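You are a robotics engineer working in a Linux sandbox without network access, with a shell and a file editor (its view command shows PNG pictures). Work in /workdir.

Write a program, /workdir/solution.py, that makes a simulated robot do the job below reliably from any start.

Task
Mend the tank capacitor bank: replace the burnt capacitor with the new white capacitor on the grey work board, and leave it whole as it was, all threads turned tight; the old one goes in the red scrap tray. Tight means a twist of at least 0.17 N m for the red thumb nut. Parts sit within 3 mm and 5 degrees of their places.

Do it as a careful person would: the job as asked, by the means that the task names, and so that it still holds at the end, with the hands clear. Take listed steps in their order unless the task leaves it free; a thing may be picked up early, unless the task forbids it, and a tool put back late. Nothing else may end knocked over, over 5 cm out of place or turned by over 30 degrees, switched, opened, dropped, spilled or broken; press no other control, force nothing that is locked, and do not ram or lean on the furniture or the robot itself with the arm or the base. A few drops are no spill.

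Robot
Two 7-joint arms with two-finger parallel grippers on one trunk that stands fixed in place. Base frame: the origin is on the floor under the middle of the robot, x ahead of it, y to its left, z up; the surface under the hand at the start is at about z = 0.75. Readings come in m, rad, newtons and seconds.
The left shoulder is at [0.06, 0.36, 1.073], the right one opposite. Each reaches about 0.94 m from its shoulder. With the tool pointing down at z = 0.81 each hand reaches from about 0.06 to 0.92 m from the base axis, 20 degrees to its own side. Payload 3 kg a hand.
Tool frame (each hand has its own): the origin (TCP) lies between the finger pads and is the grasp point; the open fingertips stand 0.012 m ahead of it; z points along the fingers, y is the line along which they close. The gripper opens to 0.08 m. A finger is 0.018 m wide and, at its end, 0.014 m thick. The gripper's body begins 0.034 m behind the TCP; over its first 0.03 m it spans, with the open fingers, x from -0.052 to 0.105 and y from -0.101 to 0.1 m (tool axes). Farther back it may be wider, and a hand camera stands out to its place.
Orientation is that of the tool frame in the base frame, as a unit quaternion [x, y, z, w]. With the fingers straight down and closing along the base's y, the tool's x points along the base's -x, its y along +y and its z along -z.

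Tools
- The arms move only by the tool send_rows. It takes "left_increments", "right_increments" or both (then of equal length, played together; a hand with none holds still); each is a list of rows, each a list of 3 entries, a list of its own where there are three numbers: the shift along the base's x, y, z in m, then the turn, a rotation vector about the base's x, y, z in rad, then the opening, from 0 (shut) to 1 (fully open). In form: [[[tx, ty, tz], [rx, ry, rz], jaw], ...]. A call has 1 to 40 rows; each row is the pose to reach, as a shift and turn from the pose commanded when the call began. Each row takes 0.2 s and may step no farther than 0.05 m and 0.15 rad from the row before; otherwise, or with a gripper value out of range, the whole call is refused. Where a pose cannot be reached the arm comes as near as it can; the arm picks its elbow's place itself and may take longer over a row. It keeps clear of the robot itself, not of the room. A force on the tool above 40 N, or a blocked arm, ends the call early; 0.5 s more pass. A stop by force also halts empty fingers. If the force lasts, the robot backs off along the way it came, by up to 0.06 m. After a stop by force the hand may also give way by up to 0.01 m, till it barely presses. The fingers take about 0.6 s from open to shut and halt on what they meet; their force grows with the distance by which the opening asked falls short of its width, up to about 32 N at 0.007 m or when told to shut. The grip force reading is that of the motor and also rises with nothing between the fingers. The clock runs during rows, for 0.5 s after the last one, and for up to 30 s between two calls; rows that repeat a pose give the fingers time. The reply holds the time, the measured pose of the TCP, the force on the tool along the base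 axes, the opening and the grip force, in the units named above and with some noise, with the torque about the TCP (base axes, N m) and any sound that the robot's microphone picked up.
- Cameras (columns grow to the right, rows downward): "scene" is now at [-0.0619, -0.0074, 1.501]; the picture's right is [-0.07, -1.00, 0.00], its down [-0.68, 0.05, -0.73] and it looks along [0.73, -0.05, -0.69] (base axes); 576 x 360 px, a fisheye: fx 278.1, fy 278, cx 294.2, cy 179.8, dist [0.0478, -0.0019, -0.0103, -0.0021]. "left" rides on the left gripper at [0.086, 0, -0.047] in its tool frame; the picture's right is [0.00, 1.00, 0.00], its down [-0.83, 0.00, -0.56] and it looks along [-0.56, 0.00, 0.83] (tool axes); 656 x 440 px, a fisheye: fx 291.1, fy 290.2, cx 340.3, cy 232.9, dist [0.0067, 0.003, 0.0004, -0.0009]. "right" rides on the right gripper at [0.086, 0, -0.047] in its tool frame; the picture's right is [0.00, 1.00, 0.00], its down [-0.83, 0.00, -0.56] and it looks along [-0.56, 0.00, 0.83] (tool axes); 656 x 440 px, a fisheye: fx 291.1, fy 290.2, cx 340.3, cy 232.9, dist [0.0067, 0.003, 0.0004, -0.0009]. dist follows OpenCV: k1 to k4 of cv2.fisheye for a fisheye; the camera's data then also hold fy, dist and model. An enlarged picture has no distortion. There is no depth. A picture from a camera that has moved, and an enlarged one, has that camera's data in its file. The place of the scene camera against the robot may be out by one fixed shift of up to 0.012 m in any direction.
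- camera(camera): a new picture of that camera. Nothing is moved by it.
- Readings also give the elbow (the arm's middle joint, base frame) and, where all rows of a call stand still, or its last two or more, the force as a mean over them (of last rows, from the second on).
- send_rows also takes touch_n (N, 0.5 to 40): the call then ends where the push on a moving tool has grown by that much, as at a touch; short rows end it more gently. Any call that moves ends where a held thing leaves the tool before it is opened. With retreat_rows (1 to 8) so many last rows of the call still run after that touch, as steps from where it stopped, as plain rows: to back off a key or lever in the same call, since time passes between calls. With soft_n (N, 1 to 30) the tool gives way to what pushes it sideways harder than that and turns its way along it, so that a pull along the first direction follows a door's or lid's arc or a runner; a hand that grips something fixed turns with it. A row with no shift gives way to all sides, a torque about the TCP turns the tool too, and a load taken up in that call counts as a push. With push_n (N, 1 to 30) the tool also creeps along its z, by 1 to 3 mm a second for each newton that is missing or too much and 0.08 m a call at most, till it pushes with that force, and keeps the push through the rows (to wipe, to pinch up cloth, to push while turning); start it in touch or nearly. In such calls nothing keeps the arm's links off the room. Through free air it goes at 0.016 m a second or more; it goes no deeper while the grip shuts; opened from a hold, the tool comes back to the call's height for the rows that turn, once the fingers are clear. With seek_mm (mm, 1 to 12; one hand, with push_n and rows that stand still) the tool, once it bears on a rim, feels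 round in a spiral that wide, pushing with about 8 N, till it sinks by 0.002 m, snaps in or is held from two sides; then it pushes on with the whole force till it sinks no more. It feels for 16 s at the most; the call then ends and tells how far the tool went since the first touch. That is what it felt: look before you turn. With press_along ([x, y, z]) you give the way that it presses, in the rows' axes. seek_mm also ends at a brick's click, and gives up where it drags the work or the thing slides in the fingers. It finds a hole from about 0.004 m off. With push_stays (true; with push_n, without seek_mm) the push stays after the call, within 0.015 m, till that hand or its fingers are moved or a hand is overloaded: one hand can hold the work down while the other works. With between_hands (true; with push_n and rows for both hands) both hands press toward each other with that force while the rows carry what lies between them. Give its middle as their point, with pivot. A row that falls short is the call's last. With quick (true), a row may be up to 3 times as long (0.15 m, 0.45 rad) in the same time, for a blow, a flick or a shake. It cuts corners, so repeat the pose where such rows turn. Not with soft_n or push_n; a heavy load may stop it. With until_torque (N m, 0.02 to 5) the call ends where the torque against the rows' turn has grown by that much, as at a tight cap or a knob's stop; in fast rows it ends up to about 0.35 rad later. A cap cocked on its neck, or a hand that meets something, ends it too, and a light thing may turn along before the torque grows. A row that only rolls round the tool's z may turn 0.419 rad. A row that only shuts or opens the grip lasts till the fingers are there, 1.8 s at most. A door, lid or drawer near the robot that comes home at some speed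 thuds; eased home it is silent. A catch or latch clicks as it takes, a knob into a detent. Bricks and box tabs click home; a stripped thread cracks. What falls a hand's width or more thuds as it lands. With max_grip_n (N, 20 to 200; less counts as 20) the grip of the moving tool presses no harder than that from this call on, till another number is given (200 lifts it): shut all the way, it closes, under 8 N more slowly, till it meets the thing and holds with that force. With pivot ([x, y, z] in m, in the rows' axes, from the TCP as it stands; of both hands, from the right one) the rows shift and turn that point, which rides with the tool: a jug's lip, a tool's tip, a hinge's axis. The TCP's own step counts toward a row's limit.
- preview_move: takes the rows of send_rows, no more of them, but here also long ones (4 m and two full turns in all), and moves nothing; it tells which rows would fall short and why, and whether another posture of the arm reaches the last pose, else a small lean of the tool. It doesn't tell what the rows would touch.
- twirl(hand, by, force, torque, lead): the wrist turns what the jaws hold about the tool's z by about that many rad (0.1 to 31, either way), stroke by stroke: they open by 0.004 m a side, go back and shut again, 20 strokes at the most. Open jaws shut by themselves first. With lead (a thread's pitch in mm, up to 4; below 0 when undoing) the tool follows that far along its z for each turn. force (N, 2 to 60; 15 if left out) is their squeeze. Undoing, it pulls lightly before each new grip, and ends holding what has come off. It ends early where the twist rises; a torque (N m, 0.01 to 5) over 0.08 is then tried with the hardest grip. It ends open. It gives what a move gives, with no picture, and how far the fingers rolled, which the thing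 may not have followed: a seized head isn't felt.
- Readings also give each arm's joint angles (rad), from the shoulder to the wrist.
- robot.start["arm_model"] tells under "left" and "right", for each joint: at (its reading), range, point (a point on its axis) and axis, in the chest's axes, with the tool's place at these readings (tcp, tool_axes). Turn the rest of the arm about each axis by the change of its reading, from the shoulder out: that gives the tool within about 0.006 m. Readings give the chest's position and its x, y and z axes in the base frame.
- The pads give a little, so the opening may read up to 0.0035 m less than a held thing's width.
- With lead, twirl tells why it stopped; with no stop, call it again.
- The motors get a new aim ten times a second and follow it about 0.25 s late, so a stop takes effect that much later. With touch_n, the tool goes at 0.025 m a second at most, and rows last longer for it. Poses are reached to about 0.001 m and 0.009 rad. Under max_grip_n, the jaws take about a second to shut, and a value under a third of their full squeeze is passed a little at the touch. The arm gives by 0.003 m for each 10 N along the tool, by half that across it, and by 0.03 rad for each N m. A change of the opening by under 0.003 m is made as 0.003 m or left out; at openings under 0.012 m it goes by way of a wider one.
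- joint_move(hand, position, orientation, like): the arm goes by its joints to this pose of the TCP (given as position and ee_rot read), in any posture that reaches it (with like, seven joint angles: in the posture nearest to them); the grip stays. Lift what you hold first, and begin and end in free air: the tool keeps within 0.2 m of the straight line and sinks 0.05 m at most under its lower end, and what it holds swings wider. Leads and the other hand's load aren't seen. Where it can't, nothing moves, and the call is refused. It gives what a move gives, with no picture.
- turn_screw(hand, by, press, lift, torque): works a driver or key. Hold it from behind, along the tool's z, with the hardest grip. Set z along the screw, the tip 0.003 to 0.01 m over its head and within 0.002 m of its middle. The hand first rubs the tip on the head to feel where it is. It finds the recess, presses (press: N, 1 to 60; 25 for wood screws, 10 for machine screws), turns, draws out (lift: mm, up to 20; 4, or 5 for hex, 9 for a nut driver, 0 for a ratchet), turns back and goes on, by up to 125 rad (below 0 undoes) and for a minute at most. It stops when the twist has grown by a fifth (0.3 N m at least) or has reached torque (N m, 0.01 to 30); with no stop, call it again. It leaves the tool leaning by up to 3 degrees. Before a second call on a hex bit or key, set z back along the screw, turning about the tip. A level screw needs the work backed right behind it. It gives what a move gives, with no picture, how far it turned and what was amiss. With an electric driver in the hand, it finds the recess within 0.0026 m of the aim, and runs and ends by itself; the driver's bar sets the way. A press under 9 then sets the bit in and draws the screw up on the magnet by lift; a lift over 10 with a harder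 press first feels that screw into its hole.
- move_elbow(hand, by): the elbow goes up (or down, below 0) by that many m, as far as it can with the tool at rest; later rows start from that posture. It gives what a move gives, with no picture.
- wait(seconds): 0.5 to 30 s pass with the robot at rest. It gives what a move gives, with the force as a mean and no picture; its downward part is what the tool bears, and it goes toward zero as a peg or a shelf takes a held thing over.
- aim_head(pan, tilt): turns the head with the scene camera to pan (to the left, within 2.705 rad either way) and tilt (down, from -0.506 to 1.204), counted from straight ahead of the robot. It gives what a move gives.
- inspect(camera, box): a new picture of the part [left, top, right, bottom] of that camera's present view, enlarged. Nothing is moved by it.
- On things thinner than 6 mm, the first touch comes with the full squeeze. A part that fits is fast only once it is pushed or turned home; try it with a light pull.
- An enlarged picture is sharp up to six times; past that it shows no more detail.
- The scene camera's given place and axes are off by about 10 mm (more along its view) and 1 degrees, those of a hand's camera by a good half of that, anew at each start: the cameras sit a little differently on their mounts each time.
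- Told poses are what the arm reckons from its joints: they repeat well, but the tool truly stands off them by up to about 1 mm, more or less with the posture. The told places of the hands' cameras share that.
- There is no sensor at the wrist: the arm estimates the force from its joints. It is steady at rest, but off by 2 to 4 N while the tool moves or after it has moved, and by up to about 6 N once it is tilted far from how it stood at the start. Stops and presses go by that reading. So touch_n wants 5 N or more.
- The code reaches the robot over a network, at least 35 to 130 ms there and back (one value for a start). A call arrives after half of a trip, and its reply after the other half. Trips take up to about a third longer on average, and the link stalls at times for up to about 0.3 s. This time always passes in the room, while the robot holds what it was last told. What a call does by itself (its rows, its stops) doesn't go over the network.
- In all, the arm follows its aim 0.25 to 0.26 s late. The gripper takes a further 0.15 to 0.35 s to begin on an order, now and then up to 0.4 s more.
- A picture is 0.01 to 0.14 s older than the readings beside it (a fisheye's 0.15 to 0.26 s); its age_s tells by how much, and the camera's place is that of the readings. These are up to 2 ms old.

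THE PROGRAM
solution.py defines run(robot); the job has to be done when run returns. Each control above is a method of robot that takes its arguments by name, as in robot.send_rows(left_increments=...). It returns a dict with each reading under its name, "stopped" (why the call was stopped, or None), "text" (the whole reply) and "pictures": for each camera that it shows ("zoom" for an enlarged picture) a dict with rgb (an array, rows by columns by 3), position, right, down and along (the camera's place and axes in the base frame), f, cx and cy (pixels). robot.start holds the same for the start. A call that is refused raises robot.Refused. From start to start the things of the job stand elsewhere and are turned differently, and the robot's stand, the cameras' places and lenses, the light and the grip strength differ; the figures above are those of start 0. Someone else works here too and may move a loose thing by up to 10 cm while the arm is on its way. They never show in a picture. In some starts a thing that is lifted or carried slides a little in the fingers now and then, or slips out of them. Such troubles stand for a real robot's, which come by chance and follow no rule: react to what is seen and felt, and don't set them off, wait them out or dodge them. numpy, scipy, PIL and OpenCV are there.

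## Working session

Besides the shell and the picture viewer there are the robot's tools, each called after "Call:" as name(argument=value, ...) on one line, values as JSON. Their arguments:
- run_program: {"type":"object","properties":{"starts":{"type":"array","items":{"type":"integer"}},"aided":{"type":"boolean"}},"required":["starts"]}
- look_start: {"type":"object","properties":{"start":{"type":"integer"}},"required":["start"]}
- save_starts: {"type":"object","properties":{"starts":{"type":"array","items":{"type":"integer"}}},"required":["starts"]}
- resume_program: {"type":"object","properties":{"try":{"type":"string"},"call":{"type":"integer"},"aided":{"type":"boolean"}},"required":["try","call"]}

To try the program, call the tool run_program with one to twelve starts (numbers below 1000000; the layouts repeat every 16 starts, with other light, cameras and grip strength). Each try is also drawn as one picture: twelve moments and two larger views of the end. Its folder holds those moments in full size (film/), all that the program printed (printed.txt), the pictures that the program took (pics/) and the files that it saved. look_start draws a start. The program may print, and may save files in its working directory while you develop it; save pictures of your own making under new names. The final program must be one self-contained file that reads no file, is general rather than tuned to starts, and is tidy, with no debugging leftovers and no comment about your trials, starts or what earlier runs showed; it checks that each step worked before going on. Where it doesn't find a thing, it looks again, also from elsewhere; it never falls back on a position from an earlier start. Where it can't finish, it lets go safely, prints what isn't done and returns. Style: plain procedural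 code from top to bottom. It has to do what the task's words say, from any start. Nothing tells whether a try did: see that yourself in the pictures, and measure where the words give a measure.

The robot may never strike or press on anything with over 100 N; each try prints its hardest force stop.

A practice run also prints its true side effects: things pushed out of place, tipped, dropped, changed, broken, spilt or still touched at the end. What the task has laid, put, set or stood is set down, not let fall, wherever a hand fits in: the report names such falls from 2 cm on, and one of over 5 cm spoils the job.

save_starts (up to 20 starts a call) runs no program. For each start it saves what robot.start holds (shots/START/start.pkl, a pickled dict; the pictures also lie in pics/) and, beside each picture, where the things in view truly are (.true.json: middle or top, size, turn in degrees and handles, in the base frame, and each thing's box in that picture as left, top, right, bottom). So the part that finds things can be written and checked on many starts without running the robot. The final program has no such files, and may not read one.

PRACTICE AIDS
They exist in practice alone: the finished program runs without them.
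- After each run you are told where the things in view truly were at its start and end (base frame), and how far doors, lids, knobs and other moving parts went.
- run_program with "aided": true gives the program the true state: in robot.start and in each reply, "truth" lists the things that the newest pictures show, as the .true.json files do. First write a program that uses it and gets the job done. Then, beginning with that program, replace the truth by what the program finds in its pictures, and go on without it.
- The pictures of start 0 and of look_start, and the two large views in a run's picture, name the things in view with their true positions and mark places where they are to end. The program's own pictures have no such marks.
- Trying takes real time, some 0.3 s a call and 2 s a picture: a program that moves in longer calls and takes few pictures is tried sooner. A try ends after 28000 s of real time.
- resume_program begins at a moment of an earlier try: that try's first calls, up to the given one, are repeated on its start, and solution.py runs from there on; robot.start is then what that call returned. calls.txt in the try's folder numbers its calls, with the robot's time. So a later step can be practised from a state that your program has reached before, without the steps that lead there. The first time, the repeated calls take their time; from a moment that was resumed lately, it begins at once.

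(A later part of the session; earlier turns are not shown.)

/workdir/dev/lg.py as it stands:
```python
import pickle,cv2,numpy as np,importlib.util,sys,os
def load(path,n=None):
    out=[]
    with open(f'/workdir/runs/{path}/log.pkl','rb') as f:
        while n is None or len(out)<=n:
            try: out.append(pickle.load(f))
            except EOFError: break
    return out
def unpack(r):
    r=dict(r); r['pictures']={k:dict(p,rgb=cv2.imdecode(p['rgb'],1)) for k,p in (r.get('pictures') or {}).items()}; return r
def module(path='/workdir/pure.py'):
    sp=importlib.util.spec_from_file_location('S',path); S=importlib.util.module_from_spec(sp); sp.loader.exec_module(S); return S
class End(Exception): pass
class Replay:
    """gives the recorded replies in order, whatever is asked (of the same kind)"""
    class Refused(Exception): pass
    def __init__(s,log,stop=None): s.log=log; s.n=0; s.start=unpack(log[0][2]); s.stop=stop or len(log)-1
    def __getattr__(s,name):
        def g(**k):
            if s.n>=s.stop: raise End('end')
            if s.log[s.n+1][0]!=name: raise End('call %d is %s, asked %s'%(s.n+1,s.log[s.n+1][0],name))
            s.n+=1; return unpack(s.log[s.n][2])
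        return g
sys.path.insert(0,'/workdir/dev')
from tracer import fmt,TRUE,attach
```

Call:
run_program(starts=[68,69,70,71,72,73,74,75,76,77,78,79])

```text
start 68: the program ran to its end; ended at 714 s after 342 calls; force stops 0; side effects: none; picture: runs/023_start68/film.png
truly, at the start (base frame, m): white capacitor middle [0.802, 0.095, 0.796], turned -135.0 degrees; white capacitor middle [0.776, 0.069, 0.796], turned -135.0 degrees; white capacitor middle [0.75, 0.164, 0.782], turned -9.0 degrees; white capacitor middle [0.725, 0.018, 0.796], turned -135.0 degrees; copper bus bar middle [0.764, 0.057, 0.824], turned -135.0 degrees; blue spacer sleeve middle [0.823, 0.116, 0.828], turned -135.0 degrees; blue spacer sleeve middle [0.704, -0.003, 0.828], turned -135.0 degrees; yellow guard middle [0.764, 0.057, 0.846], turned -135.0 degrees; red thumb nut middle [0.823, 0.116, 0.847], turned -135.0 degrees; red thumb nut middle [0.704, -0.003, 0.847], turned -135.0 degrees; burnt capacitor middle [0.751, 0.044, 0.796], turned -135.0 degrees; red scrap tray top [0.61, -0.146, 0.76], turned 115.0 degrees; tank bank leaflet middle [0.827, -0.184, 0.883], turned -135.0 degrees; red scrap tray middle [0.61, -0.146, 0.77], turned 115.0 degrees; capacitor bank base middle [0.764, 0.057, 0.806], turned -135.0 degrees; grey work board middle [0.764, 0.057, 0.758], turned -135.0 degrees
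truly, at the end (base frame, m): white capacitor middle [0.801, 0.095, 0.796], turned -135.0 degrees; white capacitor middle [0.776, 0.069, 0.796], turned -135.0 degrees; white capacitor middle [0.751, 0.043, 0.796], turned -68.0 degrees; white capacitor middle [0.726, 0.018, 0.796], turned -135.0 degrees; copper bus bar middle [0.764, 0.056, 0.824], turned -134.0 degrees; blue spacer sleeve middle [0.823, 0.116, 0.828], turned -168.0 degrees; blue spacer sleeve middle [0.705, -0.004, 0.828], turned -180.0 degrees; yellow guard middle [0.764, 0.056, 0.846], turned -135.0 degrees; red thumb nut middle [0.823, 0.116, 0.847], turned 29.0 degrees; red thumb nut middle [0.705, -0.003, 0.847], turned 47.0 degrees; burnt capacitor middle [0.612, -0.148, 0.786], turned 165.0 degrees; red scrap tray top [0.611, -0.147, 0.76], turned 115.0 degrees; capacitor bank base middle [0.764, 0.056, 0.806], turned -135.0 degrees; grey work board middle [0.764, 0.056, 0.758], turned -135.0 degrees; tank bank leaflet middle [0.827, -0.184, 0.883], turned -135.0 degrees; red scrap tray middle [0.611, -0.147, 0.77], turned 115.0 degrees
truly, parts that move: bench supply voltage knob turns from 0 (shut) to 270 (open) degrees: 0 at the start, 0 to 0 on the way, 0 at the end
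The bank is mended.

start 69: the program ran to its end; ended at 692 s after 342 calls; force stops 0; side effects: none; picture: runs/023_start69/film.png
truly, at the start (base frame, m): white capacitor middle [0.802, 0.095, 0.796], turned -135.0 degrees; white capacitor middle [0.776, 0.069, 0.796], turned -135.0 degrees; white capacitor middle [0.642, -0.158, 0.782], turned -144.0 degrees; white capacitor middle [0.725, 0.019, 0.796], turned -135.0 degrees; copper bus bar middle [0.764, 0.057, 0.824], turned -135.0 degrees; blue spacer sleeve middle [0.823, 0.116, 0.828], turned -135.0 degrees; blue spacer sleeve middle [0.704, -0.003, 0.828], turned -135.0 degrees; yellow guard middle [0.764, 0.057, 0.846], turned -135.0 degrees; red thumb nut middle [0.823, 0.116, 0.847], turned -135.0 degrees; red thumb nut middle [0.704, -0.003, 0.847], turned -135.0 degrees; burnt capacitor middle [0.751, 0.044, 0.796], turned -135.0 degrees; red scrap tray top [0.595, -0.047, 0.76], turned -110.0 degrees; red scrap tray middle [0.595, -0.047, 0.77], turned -110.0 degrees; tank bank leaflet middle [0.82, -0.196, 0.883], turned -136.0 degrees; capacitor bank base middle [0.764, 0.057, 0.806], turned -135.0 degrees; grey work board middle [0.764, 0.057, 0.758], turned -135.0 degrees
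truly, at the end (base frame, m): white capacitor middle [0.8, 0.096, 0.796], turned -135.0 degrees; white capacitor middle [0.775, 0.07, 0.796], turned -135.0 degrees; white capacitor middle [0.75, 0.045, 0.796], turned 155.0 degrees; white capacitor middle [0.724, 0.02, 0.796], turned -134.0 degrees; copper bus bar middle [0.762, 0.058, 0.825], turned -135.0 degrees; blue spacer sleeve middle [0.704, -0.003, 0.827], turned -175.0 degrees; yellow guard middle [0.762, 0.057, 0.846], turned -134.0 degrees; red thumb nut middle [0.821, 0.118, 0.848], turned -50.0 degrees; red thumb nut middle [0.703, -0.002, 0.847], turned -23.0 degrees; burnt capacitor middle [0.595, -0.047, 0.786], turned -75.0 degrees; red scrap tray top [0.595, -0.048, 0.76], turned -110.0 degrees; capacitor bank base middle [0.762, 0.058, 0.806], turned -135.0 degrees; grey work board middle [0.764, 0.056, 0.758], turned -135.0 degrees; red scrap tray middle [0.595, -0.048, 0.77], turned -110.0 degrees; tank bank leaflet middle [0.82, -0.196, 0.883], turned -136.0 degrees; supply lead plug middle [0.98, 0.032, 0.753], turned -135.0 degrees
The bank is mended.

start 70: the program ran to its end; ended at 724 s after 330 calls; force stops 0; side effects: none; picture: runs/023_start70/film.png
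truly, at the start (base frame, m): white capacitor middle [0.802, 0.095, 0.796], turned -135.0 degrees; white capacitor middle [0.776, 0.069, 0.796], turned -135.0 degrees; white capacitor middle [0.6, -0.025, 0.782], turned -9.0 degrees; white capacitor middle [0.725, 0.019, 0.796], turned -135.0 degrees; copper bus bar middle [0.764, 0.057, 0.824], turned -135.0 degrees; blue spacer sleeve middle [0.823, 0.116, 0.828], turned -135.0 degrees; blue spacer sleeve middle [0.704, -0.003, 0.828], turned -135.0 degrees; yellow guard middle [0.764, 0.057, 0.846], turned -135.0 degrees; red thumb nut middle [0.823, 0.116, 0.847], turned -135.0 degrees; red thumb nut middle [0.704, -0.003, 0.847], turned -135.0 degrees; burnt capacitor middle [0.751, 0.044, 0.796], turned -135.0 degrees; red scrap tray top [0.559, -0.099, 0.76], turned -135.0 degrees; red scrap tray middle [0.559, -0.099, 0.77], turned -135.0 degrees; tank bank leaflet middle [0.841, -0.166, 0.883], turned -135.0 degrees; capacitor bank base middle [0.764, 0.057, 0.806], turned -135.0 degrees; grey work board middle [0.764, 0.057, 0.758], turned -135.0 degrees
truly, at the end (base frame, m): white capacitor middle [0.802, 0.097, 0.796], turned -135.0 degrees; white capacitor middle [0.777, 0.071, 0.796], turned -134.0 degrees; white capacitor middle [0.752, 0.045, 0.796], turned -68.0 degrees; white capacitor middle [0.727, 0.02, 0.796], turned -134.0 degrees; copper bus bar middle [0.765, 0.057, 0.824], turned -134.0 degrees; blue spacer sleeve middle [0.824, 0.118, 0.828], turned -179.0 degrees; blue spacer sleeve middle [0.706, -0.002, 0.828], turned 177.0 degrees; yellow guard middle [0.764, 0.059, 0.846], turned -135.0 degrees; red thumb nut middle [0.823, 0.118, 0.847], turned 100.0 degrees; red thumb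 nut middle [0.705, -0.002, 0.847], turned 45.0 degrees; burnt capacitor middle [0.559, -0.099, 0.786], turned 165.0 degrees; red scrap tray top [0.559, -0.099, 0.76], turned -135.0 degrees; capacitor bank base middle [0.764, 0.058, 0.806], turned -134.0 degrees; grey work board middle [0.764, 0.057, 0.758], turned -135.0 degrees; tank bank leaflet middle [0.841, -0.166, 0.883], turned -135.0 degrees; red scrap tray middle [0.559, -0.099, 0.77], turned -135.0 degrees
truly, parts that move: bench supply voltage knob turns from 0 (shut) to 270 (open) degrees: 0 at the start, 0 to 0 on the way, 0 at the end; bench supply current limit knob turns from 0 (shut) to 270 (open) degrees: 135 at the start, 135 to 135 on the way, 135 at the end
The bank is mended.

start 71: the program ran to its end; ended at 749 s after 333 calls; force stops 0; side effects: none; picture: runs/023_start71/film.png
truly, at the start (base frame, m): white capacitor middle [0.802, 0.095, 0.796], turned -135.0 degrees; white capacitor middle [0.776, 0.069, 0.796], turned -135.0 degrees; white capacitor middle [0.641, -0.027, 0.782], turned 0.0 degrees; white capacitor middle [0.725, 0.019, 0.796], turned -135.0 degrees; copper bus bar middle [0.764, 0.057, 0.824], turned -135.0 degrees; blue spacer sleeve middle [0.823, 0.116, 0.828], turned -135.0 degrees; blue spacer sleeve middle [0.704, -0.003, 0.828], turned -135.0 degrees; yellow guard middle [0.764, 0.057, 0.846], turned -135.0 degrees; red thumb nut middle [0.823, 0.116, 0.847], turned -135.0 degrees; red thumb nut middle [0.704, -0.003, 0.847], turned -135.0 degrees; burnt capacitor middle [0.751, 0.044, 0.796], turned -135.0 degrees; red scrap tray top [0.559, -0.099, 0.76], turned -135.0 degrees; red scrap tray middle [0.559, -0.099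, 0.77], turned -135.0 degrees; tank bank leaflet middle [0.816, -0.204, 0.883], turned -135.0 degrees; capacitor bank base middle [0.764, 0.057, 0.806], turned -135.0 degrees; grey work board middle [0.764, 0.057, 0.758], turned -135.0 degrees
truly, at the end (base frame, m): white capacitor middle [0.801, 0.097, 0.796], turned -135.0 degrees; white capacitor middle [0.775, 0.071, 0.796], turned -135.0 degrees; white capacitor middle [0.75, 0.045, 0.796], turned -74.0 degrees; white capacitor middle [0.725, 0.02, 0.796], turned -135.0 degrees; copper bus bar middle [0.763, 0.058, 0.824], turned -135.0 degrees; blue spacer sleeve middle [0.822, 0.118, 0.828], turned -178.0 degrees; blue spacer sleeve middle [0.704, -0.002, 0.828], turned -175.0 degrees; yellow guard middle [0.762, 0.058, 0.846], turned -135.0 degrees; red thumb nut middle [0.821, 0.118, 0.847], turned 100.0 degrees; red thumb nut middle [0.703, -0.001, 0.847], turned 51.0 degrees; burnt capacitor middle [0.558, -0.1, 0.786], turned -76.0 degrees; red scrap tray top [0.559, -0.099, 0.76], turned -135.0 degrees; capacitor bank base middle [0.762, 0.058, 0.806], turned -135.0 degrees; grey work board middle [0.764, 0.056, 0.758], turned -135.0 degrees; tank bank leaflet middle [0.816, -0.204, 0.883], turned -135.0 degrees; red scrap tray middle [0.559, -0.099, 0.77], turned -135.0 degrees
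The bank is mended.

start 72: the program ran to its end; ended at 768 s after 287 calls; force stops 0; side effects: none; picture: runs/023_start72/film.png
truly, at the start (base frame, m): white capacitor middle [0.802, 0.095, 0.796], turned -135.0 degrees; white capacitor middle [0.776, 0.069, 0.796], turned -135.0 degrees; white capacitor middle [0.654, -0.026, 0.782], turned 121.0 degrees; white capacitor middle [0.725, 0.019, 0.796], turned -135.0 degrees; copper bus bar middle [0.764, 0.057, 0.824], turned -135.0 degrees; blue spacer sleeve middle [0.823, 0.116, 0.828], turned -135.0 degrees; blue spacer sleeve middle [0.704, -0.003, 0.828], turned -135.0 degrees; yellow guard middle [0.764, 0.057, 0.846], turned -135.0 degrees; red thumb nut middle [0.823, 0.116, 0.847], turned -135.0 degrees; red thumb nut middle [0.704, -0.003, 0.847], turned -135.0 degrees; burnt capacitor middle [0.751, 0.044, 0.796], turned -135.0 degrees; red scrap tray top [0.559, -0.099, 0.76], turned -135.0 degrees; tank bank leaflet middle [0.827, -0.183, 0.883], turned -135.0 degrees; red scrap tray middle [0.559, -0.099, 0.77], turned -135.0 degrees; capacitor bank base middle [0.764, 0.057, 0.806], turned -135.0 degrees; grey work board middle [0.764, 0.057, 0.758], turned -135.0 degrees
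truly, at the end (base frame, m): white capacitor middle [0.803, 0.095, 0.796], turned -135.0 degrees; white capacitor middle [0.778, 0.07, 0.796], turned -135.0 degrees; white capacitor middle [0.654, -0.026, 0.782], turned 121.0 degrees; white capacitor middle [0.727, 0.019, 0.796], turned -135.0 degrees; copper bus bar middle [0.679, 0.142, 0.758], turned -135.0 degrees; blue spacer sleeve middle [0.729, 0.147, 0.765], turned -144.0 degrees; blue spacer sleeve middle [0.654, 0.141, 0.761], turned -164.0 degrees; yellow guard middle [0.692, 0.228, 0.759], turned -136.0 degrees; red thumb nut middle [0.775, 0.182, 0.762], turned 99.0 degrees; red thumb nut middle [0.638, 0.046, 0.762], turned 58.0 degrees; burnt capacitor middle [0.71, 0.123, 0.769], turned 95.0 degrees; red scrap tray top [0.559, -0.099, 0.76], turned -135.0 degrees; capacitor bank base middle [0.765, 0.057, 0.806], turned -135.0 degrees; grey work board middle [0.764, 0.057, 0.758], turned -135.0 degrees; red scrap tray middle [0.559, -0.099, 0.77], turned -135.0 degrees; tank bank leaflet middle [0.827, -0.183, 0.883], turned -135.0 degrees
Looking for the burnt capacitor again: it slipped out of the fingers.
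Looking for the bus bar again: it is not where it was.
Looking for the bus bar again: it is not where it was.
Looking for the bus bar again: it is not where it was.
Looking for the bus bar again: it is not where it was.
Looking for the bus bar again: it is not where it was.
Looking for the bus bar again: it is not where it was.
Looking for the bus bar again: it is not where it was.
Looking for the bus bar again: it is not where it was.
Looking for the bus bar again: it is not where it was.
Looking for the bus bar again: it is not where it was.
Stopped: the bus bar does not go where it belongs. Not done: putting the burnt capacitor in the tray, fitting the new capacitor, putting the bank together, tightening the nuts.

start 73: the program ran to its end; ended at 702 s after 333 calls; force stops 0; side effects: none; picture: runs/023_start73/film.png
truly, at the start (base frame, m): white capacitor middle [0.802, 0.095, 0.796], turned -135.0 degrees; white capacitor middle [0.776, 0.069, 0.796], turned -135.0 degrees; white capacitor middle [0.643, -0.027, 0.782], turned 134.0 degrees; white capacitor middle [0.725, 0.018, 0.796], turned -135.0 degrees; copper bus bar middle [0.764, 0.057, 0.824], turned -135.0 degrees; blue spacer sleeve middle [0.823, 0.116, 0.828], turned -135.0 degrees; blue spacer sleeve middle [0.704, -0.003, 0.828], turned -135.0 degrees; yellow guard middle [0.764, 0.057, 0.846], turned -135.0 degrees; red thumb nut middle [0.823, 0.116, 0.847], turned -135.0 degrees; red thumb nut middle [0.704, -0.003, 0.847], turned -135.0 degrees; burnt capacitor middle [0.751, 0.044, 0.796], turned -135.0 degrees; red scrap tray top [0.559, -0.099, 0.76], turned -135.0 degrees; red scrap tray middle [0.559, -0.099, 0.77], turned -135.0 degrees; tank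 bank leaflet middle [0.827, -0.184, 0.883], turned -135.0 degrees
truly, at the end (base frame, m): white capacitor middle [0.8, 0.097, 0.796], turned -135.0 degrees; white capacitor middle [0.775, 0.071, 0.796], turned -134.0 degrees; white capacitor middle [0.749, 0.046, 0.796], turned 59.0 degrees; white capacitor middle [0.725, 0.02, 0.796], turned -134.0 degrees; copper bus bar middle [0.762, 0.058, 0.824], turned -134.0 degrees; blue spacer sleeve middle [0.821, 0.118, 0.828], turned -179.0 degrees; blue spacer sleeve middle [0.704, -0.002, 0.827], turned 180.0 degrees; yellow guard middle [0.762, 0.057, 0.846], turned -134.0 degrees; red thumb nut middle [0.821, 0.119, 0.847], turned 100.0 degrees; red thumb nut middle [0.703, -0.001, 0.847], turned -111.0 degrees; burnt capacitor middle [0.558, -0.1, 0.786], turned -75.0 degrees; red scrap tray top [0.559, -0.099, 0.76], turned -135.0 degrees; capacitor bank base middle [0.762, 0.059, 0.806], turned -134.0 degrees; grey work board middle [0.764, 0.056, 0.758], turned -135.0 degrees; tank bank leaflet middle [0.827, -0.184, 0.883], turned -135.0 degrees; red scrap tray middle [0.559, -0.099, 0.77], turned -135.0 degrees
truly, parts that move: bench supply voltage knob turns from 0 (shut) to 270 (open) degrees: 0 at the start, 0 to 0 on the way, 0 at the end
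The bank is mended.

start 74: the program ran to its end; ended at 817 s after 388 calls; force stops 0; side effects: none; picture: runs/023_start74/film.png
truly, at the start (base frame, m): white capacitor middle [0.802, 0.095, 0.796], turned -135.0 degrees; white capacitor middle [0.776, 0.069, 0.796], turned -135.0 degrees; white capacitor middle [0.752, 0.147, 0.782], turned 106.0 degrees; white capacitor middle [0.725, 0.019, 0.796], turned -135.0 degrees; copper bus bar middle [0.764, 0.057, 0.824], turned -135.0 degrees; blue spacer sleeve middle [0.704, -0.003, 0.828], turned -135.0 degrees; yellow guard middle [0.764, 0.057, 0.846], turned -135.0 degrees; red thumb nut middle [0.823, 0.116, 0.847], turned -135.0 degrees; red thumb nut middle [0.704, -0.003, 0.847], turned -135.0 degrees; burnt capacitor middle [0.751, 0.044, 0.796], turned -135.0 degrees; red scrap tray top [0.559, -0.099, 0.76], turned -135.0 degrees; red scrap tray middle [0.559, -0.099, 0.77], turned -135.0 degrees; tank bank leaflet middle [0.821, -0.193, 0.883], turned -136.0 degrees; capacitor bank base middle [0.764, 0.057, 0.806], turned -135.0 degrees
truly, at the end (base frame, m): white capacitor middle [0.803, 0.095, 0.796], turned -135.0 degrees; white capacitor middle [0.777, 0.069, 0.796], turned -135.0 degrees; white capacitor middle [0.752, 0.044, 0.796], turned 46.0 degrees; white capacitor middle [0.726, 0.019, 0.796], turned -135.0 degrees; copper bus bar middle [0.764, 0.056, 0.824], turned -135.0 degrees; blue spacer sleeve middle [0.824, 0.115, 0.828], turned 178.0 degrees; blue spacer sleeve middle [0.705, -0.002, 0.828], turned 179.0 degrees; yellow guard middle [0.764, 0.056, 0.846], turned -136.0 degrees; red thumb nut middle [0.824, 0.116, 0.847], turned 59.0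 degrees; red thumb nut middle [0.704, -0.003, 0.847], turned 81.0 degrees; burnt capacitor middle [0.56, -0.1, 0.786], turned -76.0 degrees; red scrap tray top [0.559, -0.099, 0.76], turned -135.0 degrees; capacitor bank base middle [0.764, 0.057, 0.806], turned -135.0 degrees; grey work board middle [0.764, 0.056, 0.758], turned -135.0 degrees; tank bank leaflet middle [0.821, -0.193, 0.883], turned -136.0 degrees; red scrap tray middle [0.559, -0.099, 0.77], turned -135.0 degrees
truly, parts that move: bench supply current limit knob turns from 0 (shut) to 270 (open) degrees: 135 at the start, 135 to 135 on the way, 135 at the end
Looking for the bus bar again: it slipped out of the fingers.
The bank is mended.

start 75: the program ran to its end; ended at 734 s after 352 calls; force stops 0; side effects: none; picture: runs/023_start75/film.png
truly, at the start (base frame, m): white capacitor middle [0.802, 0.095, 0.796], turned -135.0 degrees; white capacitor middle [0.776, 0.069, 0.796], turned -135.0 degrees; white capacitor middle [0.709, 0.117, 0.782], turned -99.0 degrees; white capacitor middle [0.725, 0.019, 0.796], turned -135.0 degrees; copper bus bar middle [0.764, 0.057, 0.824], turned -135.0 degrees; blue spacer sleeve middle [0.823, 0.116, 0.828], turned -135.0 degrees; blue spacer sleeve middle [0.704, -0.003, 0.828], turned -135.0 degrees; yellow guard middle [0.764, 0.057, 0.846], turned -135.0 degrees; red thumb nut middle [0.823, 0.116, 0.847], turned -135.0 degrees; red thumb nut middle [0.704, -0.003, 0.847], turned -135.0 degrees; burnt capacitor middle [0.751, 0.044, 0.796], turned -135.0 degrees; red scrap tray top [0.559, -0.099, 0.76], turned -135.0 degrees; tank bank leaflet middle [0.817, -0.196, 0.883], turned -137.0 degrees; red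 scrap tray middle [0.559, -0.099, 0.77], turned -135.0 degrees; gate transformer board middle [0.838, -0.444, 0.764], turned 40.0 degrees
truly, at the end (base frame, m): white capacitor middle [0.804, 0.095, 0.796], turned -135.0 degrees; white capacitor middle [0.778, 0.07, 0.796], turned -135.0 degrees; white capacitor middle [0.753, 0.044, 0.796], turned -159.0 degrees; white capacitor middle [0.728, 0.019, 0.796], turned -134.0 degrees; copper bus bar middle [0.766, 0.057, 0.824], turned -135.0 degrees; blue spacer sleeve middle [0.824, 0.116, 0.828], turned -172.0 degrees; blue spacer sleeve middle [0.706, -0.002, 0.828], turned -164.0 degrees; yellow guard middle [0.765, 0.057, 0.846], turned -135.0 degrees; red thumb nut middle [0.824, 0.117, 0.847], turned 56.0 degrees; red thumb nut middle [0.706, -0.003, 0.847], turned 92.0 degrees; burnt capacitor middle [0.56, -0.1, 0.786], turned -76.0 degrees; red scrap tray top [0.559, -0.099, 0.76], turned -135.0 degrees; capacitor bank base middle [0.765, 0.057, 0.806], turned -135.0 degrees; grey work board middle [0.764, 0.057, 0.758], turned -135.0 degrees; tank bank leaflet middle [0.817, -0.196, 0.883], turned -137.0 degrees; red scrap tray middle [0.559, -0.099, 0.77], turned -135.0 degrees
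The bank is mended.

start 76: the program ran to its end; ended at 689 s after 316 calls; force stops 0; side effects: none; picture: runs/023_start76/film.png
truly, at the start (base frame, m): white capacitor middle [0.802, 0.095, 0.796], turned -135.0 degrees; white capacitor middle [0.776, 0.069, 0.796], turned -135.0 degrees; white capacitor middle [0.664, 0.057, 0.782], turned 66.0 degrees; white capacitor middle [0.725, 0.019, 0.796], turned -135.0 degrees; copper bus bar middle [0.764, 0.057, 0.824], turned -135.0 degrees; blue spacer sleeve middle [0.704, -0.003, 0.828], turned -135.0 degrees; yellow guard middle [0.764, 0.057, 0.846], turned -135.0 degrees; red thumb nut middle [0.823, 0.116, 0.847], turned -135.0 degrees; red thumb nut middle [0.704, -0.003, 0.847], turned -135.0 degrees; burnt capacitor middle [0.751, 0.044, 0.796], turned -135.0 degrees; red scrap tray top [0.595, -0.057, 0.76], turned -18.0 degrees; red scrap tray middle [0.595, -0.057, 0.77], turned -18.0 degrees; tank bank leaflet middle [0.827, -0.183, 0.883], turned -135.0 degrees; capacitor bank base middle [0.764, 0.057, 0.806], turned -135.0 degrees; grey work board middle [0.764, 0.057, 0.758], turned -135.0 degrees
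truly, at the end (base frame, m): white capacitor middle [0.8, 0.096, 0.796], turned -135.0 degrees; white capacitor middle [0.774, 0.07, 0.796], turned -135.0 degrees; white capacitor middle [0.748, 0.045, 0.796], turned 6.0 degrees; white capacitor middle [0.723, 0.019, 0.796], turned -135.0 degrees; copper bus bar middle [0.762, 0.058, 0.824], turned -135.0 degrees; blue spacer sleeve middle [0.821, 0.117, 0.828], turned 180.0 degrees; blue spacer sleeve middle [0.702, -0.002, 0.827], turned 179.0 degrees; yellow guard middle [0.762, 0.058, 0.846], turned -135.0 degrees; red thumb nut middle [0.821, 0.117, 0.848], turned -131.0 degrees; red thumb nut middle [0.702, -0.002, 0.847], turned -19.0 degrees; burnt capacitor middle [0.595, -0.057, 0.786], turned -75.0 degrees; red scrap tray top [0.595, -0.057, 0.76], turned -18.0 degrees; capacitor bank base middle [0.762, 0.058, 0.806], turned -135.0 degrees; grey work board middle [0.764, 0.057, 0.758], turned -135.0 degrees; red scrap tray middle [0.595, -0.057, 0.77], turned -18.0 degrees; tank bank leaflet middle [0.827, -0.183, 0.883], turned -135.0 degrees
truly, parts that move: bench supply current limit knob turns from 0 (shut) to 270 (open) degrees: 135 at the start, 135 to 135 on the way, 135 at the end
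The bank is mended.

start 77: the program ran to its end; ended at 733 s after 351 calls; force stops 0; side effects: none; picture: runs/023_start77/film.png
truly, at the start (base frame, m): white capacitor middle [0.802, 0.095, 0.796], turned -135.0 degrees; white capacitor middle [0.776, 0.069, 0.796], turned -135.0 degrees; white capacitor middle [0.615, 0.004, 0.782], turned -35.0 degrees; white capacitor middle [0.725, 0.019, 0.796], turned -135.0 degrees; copper bus bar middle [0.764, 0.057, 0.824], turned -135.0 degrees; blue spacer sleeve middle [0.704, -0.003, 0.828], turned -135.0 degrees; yellow guard middle [0.764, 0.057, 0.846], turned -135.0 degrees; red thumb nut middle [0.823, 0.116, 0.847], turned -135.0 degrees; red thumb nut middle [0.704, -0.003, 0.847], turned -135.0 degrees; burnt capacitor middle [0.751, 0.044, 0.796], turned -135.0 degrees; red scrap tray top [0.559, -0.099, 0.76], turned -135.0 degrees; red scrap tray middle [0.559, -0.099, 0.77], turned -135.0 degrees; tank bank leaflet middle [0.827, -0.183, 0.883], turned -135.0 degrees; capacitor bank base middle [0.764, 0.057, 0.806], turned -135.0 degrees; grey work board middle [0.764, 0.057, 0.758], turned -135.0 degrees; gate transformer board middle [0.838, -0.444, 0.764], turned 40.0 degrees
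truly, at the end (base frame, m): white capacitor middle [0.797, 0.097, 0.796], turned -134.0 degrees; white capacitor middle [0.772, 0.071, 0.796], turned -134.0 degrees; white capacitor middle [0.748, 0.045, 0.796], turned -94.0 degrees; white capacitor middle [0.723, 0.019, 0.796], turned -134.0 degrees; copper bus bar middle [0.76, 0.058, 0.824], turned -133.0 degrees; blue spacer sleeve middle [0.818, 0.12, 0.828], turned -179.0 degrees; blue spacer sleeve middle [0.703, -0.003, 0.827], turned 160.0 degrees; yellow guard middle [0.76, 0.057, 0.846], turned -133.0 degrees; red thumb nut middle [0.818, 0.12, 0.847], turned 101.0 degrees; red thumb nut middle [0.702, -0.002, 0.847], turned -79.0 degrees; burnt capacitor middle [0.558, -0.101, 0.786], turned -78.0 degrees; red scrap tray top [0.559, -0.1, 0.76], turned -135.0 degrees; capacitor bank base middle [0.76, 0.059, 0.806], turned -133.0 degrees; grey work board middle [0.764, 0.056, 0.758], turned -135.0 degrees; tank bank leaflet middle [0.827, -0.183, 0.883], turned -135.0 degrees; red scrap tray middle [0.559, -0.1, 0.77], turned -135.0 degrees
truly, parts that move: bench supply current limit knob turns from 0 (shut) to 270 (open) degrees: 135 at the start, 135 to 135 on the way, 135 at the end; bench supply voltage knob turns from 0 (shut) to 270 (open) degrees: 0 at the start, 0 to 0 on the way, 0 at the end
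The bank is mended.

start 78: the program ran to its end; ended at 778 s after 417 calls; force stops 0; side effects: none; picture: runs/023_start78/film.png
truly, at the start (base frame, m): white capacitor middle [0.802, 0.095, 0.796], turned -135.0 degrees; white capacitor middle [0.776, 0.069, 0.796], turned -135.0 degrees; white capacitor middle [0.744, -0.086, 0.782], turned -149.0 degrees; white capacitor middle [0.725, 0.018, 0.796], turned -135.0 degrees; copper bus bar middle [0.764, 0.057, 0.824], turned -135.0 degrees; blue spacer sleeve middle [0.704, -0.003, 0.828], turned -135.0 degrees; yellow guard middle [0.764, 0.057, 0.846], turned -135.0 degrees; red thumb nut middle [0.823, 0.116, 0.847], turned -135.0 degrees; red thumb nut middle [0.704, -0.003, 0.847], turned -135.0 degrees; burnt capacitor middle [0.751, 0.044, 0.796], turned -135.0 degrees; red scrap tray top [0.622, -0.136, 0.76], turned -46.0 degrees; red scrap tray middle [0.622, -0.136, 0.77], turned -46.0 degrees; tank bank leaflet middle [0.827, -0.184, 0.883], turned -135.0 degrees; capacitor bank base middle [0.764, 0.057, 0.806], turned -135.0 degrees; grey work board middle [0.764, 0.057, 0.758], turned -135.0 degrees
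truly, at the end (base frame, m): white capacitor middle [0.799, 0.098, 0.796], turned -134.0 degrees; white capacitor middle [0.774, 0.072, 0.796], turned -134.0 degrees; white capacitor middle [0.749, 0.046, 0.796], turned -72.0 degrees; white capacitor middle [0.724, 0.02, 0.796], turned -134.0 degrees; copper bus bar middle [0.761, 0.059, 0.824], turned -134.0 degrees; blue spacer sleeve middle [0.82, 0.119, 0.828], turned -179.0 degrees; blue spacer sleeve middle [0.704, -0.002, 0.827], turned -160.0 degrees; yellow guard middle [0.762, 0.058, 0.846], turned -134.0 degrees; red thumb nut middle [0.82, 0.12, 0.847], turned 84.0 degrees; red thumb nut middle [0.704, -0.002, 0.847], turned -25.0 degrees; burnt capacitor middle [0.623, -0.138, 0.786], turned -75.0 degrees; red scrap tray top [0.622, -0.136, 0.76], turned -46.0 degrees; capacitor bank base middle [0.762, 0.059, 0.806], turned -134.0 degrees; grey work board middle [0.764, 0.056, 0.758], turned -135.0 degrees; tank bank leaflet middle [0.827, -0.184, 0.883], turned -135.0 degrees; red scrap tray middle [0.622, -0.136, 0.77], turned -46.0 degrees
truly, parts that move: bench supply voltage knob turns from 0 (shut) to 270 (open) degrees: 0 at the start, 0 to 0 on the way, 0 at the end
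The bank is mended.

start 79: the program ran to its end; ended at 677 s after 324 calls; force stops 0; side effects: none; picture: runs/023_start79/film.png
truly, at the start (base frame, m): white capacitor middle [0.802, 0.095, 0.796], turned -135.0 degrees; white capacitor middle [0.776, 0.069, 0.796], turned -135.0 degrees; white capacitor middle [0.689, -0.124, 0.782], turned 26.0 degrees; white capacitor middle [0.725, 0.019, 0.796], turned -135.0 degrees; copper bus bar middle [0.764, 0.057, 0.824], turned -135.0 degrees; blue spacer sleeve middle [0.823, 0.116, 0.828], turned -135.0 degrees; blue spacer sleeve middle [0.704, -0.003, 0.828], turned -135.0 degrees; yellow guard middle [0.764, 0.057, 0.846], turned -135.0 degrees; red thumb nut middle [0.823, 0.116, 0.847], turned -135.0 degrees; red thumb nut middle [0.704, -0.003, 0.847], turned -135.0 degrees; burnt capacitor middle [0.751, 0.044, 0.796], turned -135.0 degrees; red scrap tray top [0.559, -0.099, 0.76], turned -135.0 degrees; red scrap tray middle [0.559, -0.099, 0.77], turned -135.0 degrees; tank bank leaflet middle [0.827, -0.183, 0.883], turned -135.0 degrees; capacitor bank base middle [0.764, 0.057, 0.806], turned -135.0 degrees; grey work board middle [0.764, 0.057, 0.758], turned -135.0 degrees
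truly, at the end (base frame, m): white capacitor middle [0.799, 0.095, 0.796], turned -135.0 degrees; white capacitor middle [0.774, 0.07, 0.796], turned -135.0 degrees; white capacitor middle [0.749, 0.044, 0.796], turned -33.0 degrees; white capacitor middle [0.723, 0.018, 0.796], turned -135.0 degrees; copper bus bar middle [0.762, 0.056, 0.824], turned -135.0 degrees; blue spacer sleeve middle [0.703, -0.003, 0.828], turned 180.0 degrees; yellow guard middle [0.761, 0.057, 0.846], turned -134.0 degrees; red thumb nut middle [0.821, 0.117, 0.848], turned 136.0 degrees; red thumb nut middle [0.703, -0.003, 0.847], turned 2.0 degrees; burnt capacitor middle [0.559, -0.1, 0.786], turned 165.0 degrees; red scrap tray top [0.559, -0.099, 0.76], turned -135.0 degrees; capacitor bank base middle [0.762, 0.057, 0.806], turned -135.0 degrees; grey work board middle [0.764, 0.056, 0.758], turned -135.0 degrees; tank bank leaflet middle [0.827, -0.183, 0.883], turned -135.0 degrees; red scrap tray middle [0.559, -0.099, 0.77], turned -135.0 degrees; supply lead plug middle [0.98, 0.032, 0.753], turned -135.0 degrees
truly, parts that move: bench supply current limit knob turns from 0 (shut) to 270 (open) degrees: 135 at the start, 135 to 135 on the way, 135 at the end
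The bank is mended.
```

View /workdir/runs/023_start72/film.png

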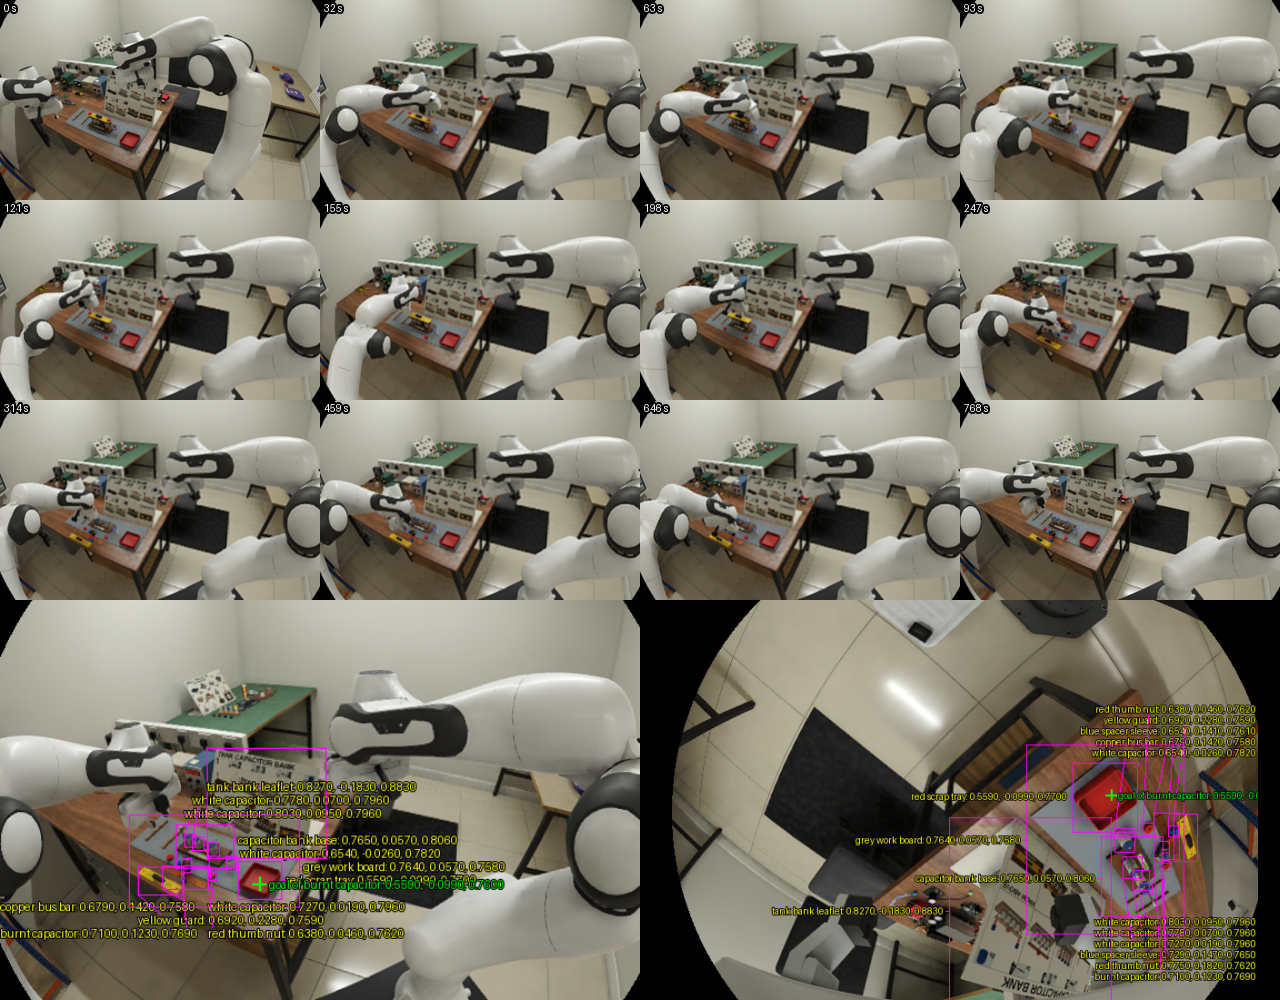

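```bash
cd /workdir; ls runs/023_start72 runs/023_start72/pics | head -40; ls runs/023_start72/pics | wc -l; sed -n 135,200p runs/023_start72/calls.txt | cut -c1-200; cat dev/resume.py; cat dev/vw.py; cat dev/rec.py; cat dev/tracer.py
```

```text
runs/023_start72:
calls.txt
film
film.png
pics
printed.txt
solution.py

runs/023_start72/pics:
000_left.json
000_left.png
000_right.json
000_right.png
000_scene.json
000_scene.png
003_left.json
003_left.png
006_left.json
006_left.png
008_left.json
008_left.png
011_left.json
011_left.png
013_left.json
013_left.png
021_left.json
021_left.png
055_left.json
055_left.png
061_left.json
061_left.png
065_left.json
065_left.png
092_left.json
092_left.png
097_left.json
097_left.png
099_left.json
099_left.png
106_left.json
148
135 278.0 s send_rows
136 279.1 s send_rows
137 280.4 s send_rows
138 282.4 s wait
139 285.2 s send_rows
140 285.3 s camera
141 292.6 s send_rows
142 292.7 s camera
143 297.4 s send_rows
144 297.5 s camera
145 307.4 s send_rows
146 307.5 s camera
147 314.4 s send_rows
148 314.5 s camera
149 318.2 s send_rows
150 318.2 s camera
151 328.1 s preview_move
152 328.1 s preview_move
153 328.3 s preview_move
154 328.4 s preview_move
155 328.6 s preview_move
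156 328.7 s preview_move
157 328.9 s preview_move
158 329.0 s preview_move
159 333.8 s send_rows
160 333.9 s camera
161 335.1 s send_rows
162 336.3 s send_rows
163 338.4 s wait
164 340.4 s send_rows
165 340.4 s camera
166 345.4 s send_rows
167 345.4 s camera
168 349.4 s send_rows
169 349.5 s camera
170 372.0 s preview_move
171 372.1 s preview_move
172 372.3 s preview_move
173 372.3 s preview_move
174 376.6 s send_rows
175 376.6 s camera
176 377.8 s send_rows
177 379.0 s send_rows
178 381.1 s wait
179 382.9 s send_rows
180 383.0 s camera
181 387.4 s send_rows
182 387.5 s camera
183 391.5 s send_rows
184 391.6 s camera
185 415.5 s send_rows
186 415.6 s camera
187 416.9 s send_rows
188 418.1 s send_rows
189 420.1 s wait
190 421.6 s send_rows
191 421.6 s camera
192 425.9 s send_rows
193 425.9 s camera
194 429.9 s send_rows
195 430.0 s camera
196 458.9 s preview_move
197 459.0 s preview_move
198 459.2 s preview_move
199 459.2 s preview_move
200 463.1 s send_rows
"""resume.py RUN CALL 'code': solution.py that restores the model as it was at that picture, then runs the code (by = things by name)"""
from vw import *
import base64,subprocess,textwrap
run,c,code=sys.argv[1],int(sys.argv[2]),sys.argv[3]
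st=[e[2] for e in snapped(run) if e[0]=='pic' and e[1]==c][0]; st=dict(st,reading=None)
open('/tmp/resume_tail.py','w').write('''import pickle as _p, base64 as _b
def mend(to_do):
    st=_p.loads(_b.b64decode(%r)); st['reading']=world['reading']; world.update(st)
    for t in world['things']: t['shape']=globals()[t['shape']]; t.setdefault('toppled',False); t.setdefault('known',None)
    by={t['name']:t for t in world['things']}; world.update(held=by.get(st['held']),base=by['bank'],board=by['work board'],tray=by['scrap tray'])
%s
'''%(base64.b64encode(pickle.dumps(st)).decode(),textwrap.indent(code,'    ')))
subprocess.run('cd /workdir; python3 build.py dev/tracer.py /tmp/resume_tail.py dev/rec.py',shell=True)
from lg import *
import copy
def replay(run,stop,path='/workdir/pure.py',hook=None):
    """replays a run with a given program up to a call; returns module and the robot"""
    S=module(path); R=Replay(load(run,stop),stop)
    if hook: hook(S,R)
    try: S.run(R)
    except End as e:
        if str(e)!='end': print('replay ended:',e)
    return S,R
def draw(S,pic,things,zoom=2,box=None,raw=False):
    im=np.clip(pic['image']*255*1.3,0,255).astype(np.uint8)[...,::-1].copy(); im=cv2.resize(im,None,fx=zoom,fy=zoom,interpolation=cv2.INTER_CUBIC)
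    for t in things:
        for solid in t['shape']['marks']:
            P,O=S.outline(solid,t['pose'],pic['eye']); free=S.unhidden(pic,P+0.0007*O,S.others(t)+[t])
            if not free.any(): continue
            P,O=P[free],O[free]; f=S.edge_offsets(pic,P,O,solid['colour'],0.0015)
            for p,ok in zip(S.project(pic,P),np.abs(f)<0.0015): cv2.circle(im,tuple(np.rint((p+0.5)*zoom-0.5).astype(int)),1,(0,255,0) if ok else (255,0,255),-1)
    if box: im=im[box[1]*zoom:box[3]*zoom,box[0]*zoom:box[2]*zoom]
    return im
def snaps(run,calls,path):
    """world states right after the pictures of these calls"""
    out={}
    def hook(S,R):
        f=S.take_picture
        def g():
            p=f()
            if R.n in calls: W=S.world; out[R.n]=(p,copy.deepcopy({k:v for k,v in W.items() if k not in('robot','picture')},{id(t['shape']):t['shape'] for t in W['things']}))
            return p
        S.take_picture=g
    S,R=replay(run,max(calls),path,hook); return S,out
def restore(S,st,reply=None):
    W=S.world; W.clear(); W.update(copy.deepcopy(st))
    for t in W['things']: t['shape']=getattr(S,t['shape'])
    by={t['name']:t for t in W['things']}; W.update(held=by.get(st['held']),base=by['bank'],board=by['work board'],tray=by['scrap tray'])
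    if reply is not None: return by,S.prepared(unpack(reply)['pictures']['left'],dict(pose=S.tool(),shape=S.fingers(round(W['reading']['left_opening']*1000))))
    return by
def snapped(run): return pickle.load(open(f'/tmp/snap/{run}.pkl','rb'))
import glob
def allruns(): return sorted(os.path.basename(f)[:-4] for f in glob.glob('/tmp/snap/*.pkl'))
def at(S,run,c):
    for kind,i,st,x in snapped(run):
        if kind=='pic' and i==c:
            by,pic=restore(S,st,x); return by,pic,x
def plain(pic): return np.clip(pic['image']*255*1.3,0,255).astype(np.uint8)[...,::-1].copy()
import pickle as _pk, time as _tm, traceback as _tb
class _G:
    def __getattr__(s,n):
        if n in globals(): return globals()[n]
        raise AttributeError(n)
    def __setattr__(s,n,v): globals()[n]=v
def _pack(r):
    r=dict(r); r['pictures']={k:dict(p,rgb=cv2.imencode('.png',np.ascontiguousarray(p['rgb']))[1]) for k,p in (r.get('pictures') or {}).items()}; return r
class _Rec:
    def __init__(s,robot):
        s.robot=robot; s.start=robot.start; s.Refused=robot.Refused; s.f=open('log.pkl','wb'); _pk.dump(('start',{},_pack(robot.start)),s.f); s.n=0
    def __getattr__(s,name):
        f=getattr(s.robot,name)
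        def g(**k):
            s.n+=1
            try: r=f(**k)
            except s.Refused as e:
                _pk.dump((name,k,dict(refused=str(e))),s.f); s.f.flush(); raise
            _pk.dump((name,k,_pack(r)),s.f); s.f.flush(); return r
        return g
_run=run
def run(robot):
    R=_Rec(robot); f=open('trace.txt','w')
    attach(_G(),2,f,lambda:R.n)
    try: _run(R)
    except Exception: print(_tb.format_exc()[-900:])
    print('t',world['reading']['t'],'cpu',round(_tm.process_time()))
import numpy as np
from numpy.linalg import inv
TRUE=np.eye(4); TRUE[:2,:2]=np.sqrt(.5)*np.array([[1,-1],[1,1]]); TRUE[:3,3]=(0.7636,0.0567,0.756)
def fmt(v):
    if isinstance(v,np.ndarray) and v.shape==(4,4):
        L=inv(TRUE)@v; return '<%.1f %.1f %.1f y%.1f l%.1f>'%(*(L[:3,3]*1e3),np.degrees(np.arctan2(L[1,0],L[0,0])),np.degrees(np.arccos(min(1,abs(L[2,2])))))
    if isinstance(v,dict): return v.get('name','pic')
    if isinstance(v,(float,np.floating)): return '%.4g'%v
    if isinstance(v,(tuple,list)): return '('+','.join(fmt(x) for x in v[:4])+')'
    if isinstance(v,np.ndarray): return str(v.round(3)) if v.size<7 else 'array'
    return getattr(v,'__name__',str(v))
def attach(S,level=1,file=None,count=lambda:''):
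    W=S.world; st=dict(share=None)
    def out(*a): print('%6.1f'%W['reading']['t'],count(),*a,flush=True,file=file)
    def wrap(name,before=False,extra=None,when=None):
        if not hasattr(S,name): return
        f=getattr(S,name)
        def g(*a,**k):
            if before: out('>',name,*[fmt(x) for x in a])
            r=f(*a,**k)
            if not before and (when is None or when(r,a)): out('  ',name,*[fmt(x) for x in a if not (isinstance(x,dict) and 'rgb' in x)],'=',fmt(r),extra(*a) if extra else '')
            return r
        g.__name__=name; setattr(S,name,g)
    f=S.fit
    def fit(*a,**k):
        r=f(*a,**k); st['share']=r[1]; st['fit']=r[0]; return r
    S.fit=fit
    for n in ('transfer','find','refind_bank','run_down','tighten','withdraw'): wrap(n,True)
    wrap('survey_bank',extra=lambda *a:'%s mount %s share %s gain %s'%(fmt(W['base']['pose']),(W['mount']*1e3).round(1),fmt(st['share']),(W['gain']*255).round(2)))
    wrap('gauge_height',extra=lambda *a:'table %.4f'%W['table']); wrap('bank_in'); wrap('darkest')
    wrap('spot',extra=lambda t,p:fmt(t['pose'])+' board '+fmt(W['board']['pose']))
    wrap('examine',extra=lambda t,g:fmt(t['pose'])+' '+fmt(t['place'])); wrap('search',when=lambda r,a:r[0] is not None)
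    wrap('height_on_stud')
    wrap('sink',when=lambda r,a:len(a)>1 or r>0.002,extra=lambda *a:'F%s'%W['reading']['left_wrist_force'])
    wrap('track_bank',extra=lambda p:fmt(st['fit'])+' '+fmt(st['share']),when=lambda r,a:level>1 or (st['share'] or 0)<0.75)
    wrap('track',extra=lambda t,p:fmt(t['pose'])+' '+fmt(st['share']),when=lambda r,a:level>2 or (st['share'] is not None and st['share']<0.6))
    if level>1:
        wrap('track_load',extra=lambda p:'grip %s'%(W['held']['grip'][:3,3]*1e3).round(1)); wrap('aim')
        wrap('lift',extra=lambda t:'grip %s'%(t['grip'][:3,3]*1e3).round(1))
```

```bash
cd /workdir && ls runs/023_start72/pics/*left.png | sed 's/.*\///' | tr '\n' ' '; python3 - <<'E'
import cv2,numpy as np
ims=[cv2.imread(f'/workdir/runs/023_start72/pics/{n}_left.png') for n in (148,150,160,165)]
cv2.imwrite('/workdir/m.png',np.vstack([np.hstack(ims[:2]),np.hstack(ims[2:])]))
E
```

```text
000_left.png 003_left.png 006_left.png 008_left.png 011_left.png 013_left.png 021_left.png 055_left.png 061_left.png 065_left.png 092_left.png 097_left.png 099_left.png 106_left.png 112_left.png 114_left.png 121_left.png 126_left.png 128_left.png 131_left.png 137_left.png 143_left.png 145_left.png 152_left.png 157_left.png 159_left.png 170_left.png 173_left.png 175_left.png 177_left.png 180_left.png 182_left.png 193_left.png 198_left.png 200_left.png 202_left.png 209_left.png 214_left.png 216_left.png 218_left.png 221_left.png 226_left.png 228_left.png 230_left.png 237_left.png 242_left.png 244_left.png 246_left.png 249_left.png 254_left.png 256_left.png 258_left.png 261_left.png 266_left.png 268_left.png 270_left.png 273_left.png 278_left.png 280_left.png 282_left.png 285_left.png 290_left.png 292_left.png 294_left.png 301_left.png 306_left.png 308_left.png 310_left.png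 317_left.png 322_left.png 324_left.png 326_left.png [ WARN:0@0.009] global loadsave.cpp:275 findDecoder imread_('/workdir/runs/023_start72/pics/148_left.png'): can't open/read file: check file path/integrity
[ WARN:0@0.009] global loadsave.cpp:275 findDecoder imread_('/workdir/runs/023_start72/pics/150_left.png'): can't open/read file: check file path/integrity
[ WARN:0@0.009] global loadsave.cpp:275 findDecoder imread_('/workdir/runs/023_start72/pics/160_left.png'): can't open/read file: check file path/integrity
[ WARN:0@0.009] global loadsave.cpp:275 findDecoder imread_('/workdir/runs/023_start72/pics/165_left.png'): can't open/read file: check file path/integrity
Traceback (most recent call last):
  File "<stdin>", line 3, in <module>
cv2.error: OpenCV(4.12.0) :-1: error: (-5:Bad argument) in function 'imwrite'
> Overload resolution failed:
>  - img data type = object is not supported
>  - Expected Ptr<cv::UMat> for argument 'img'
```

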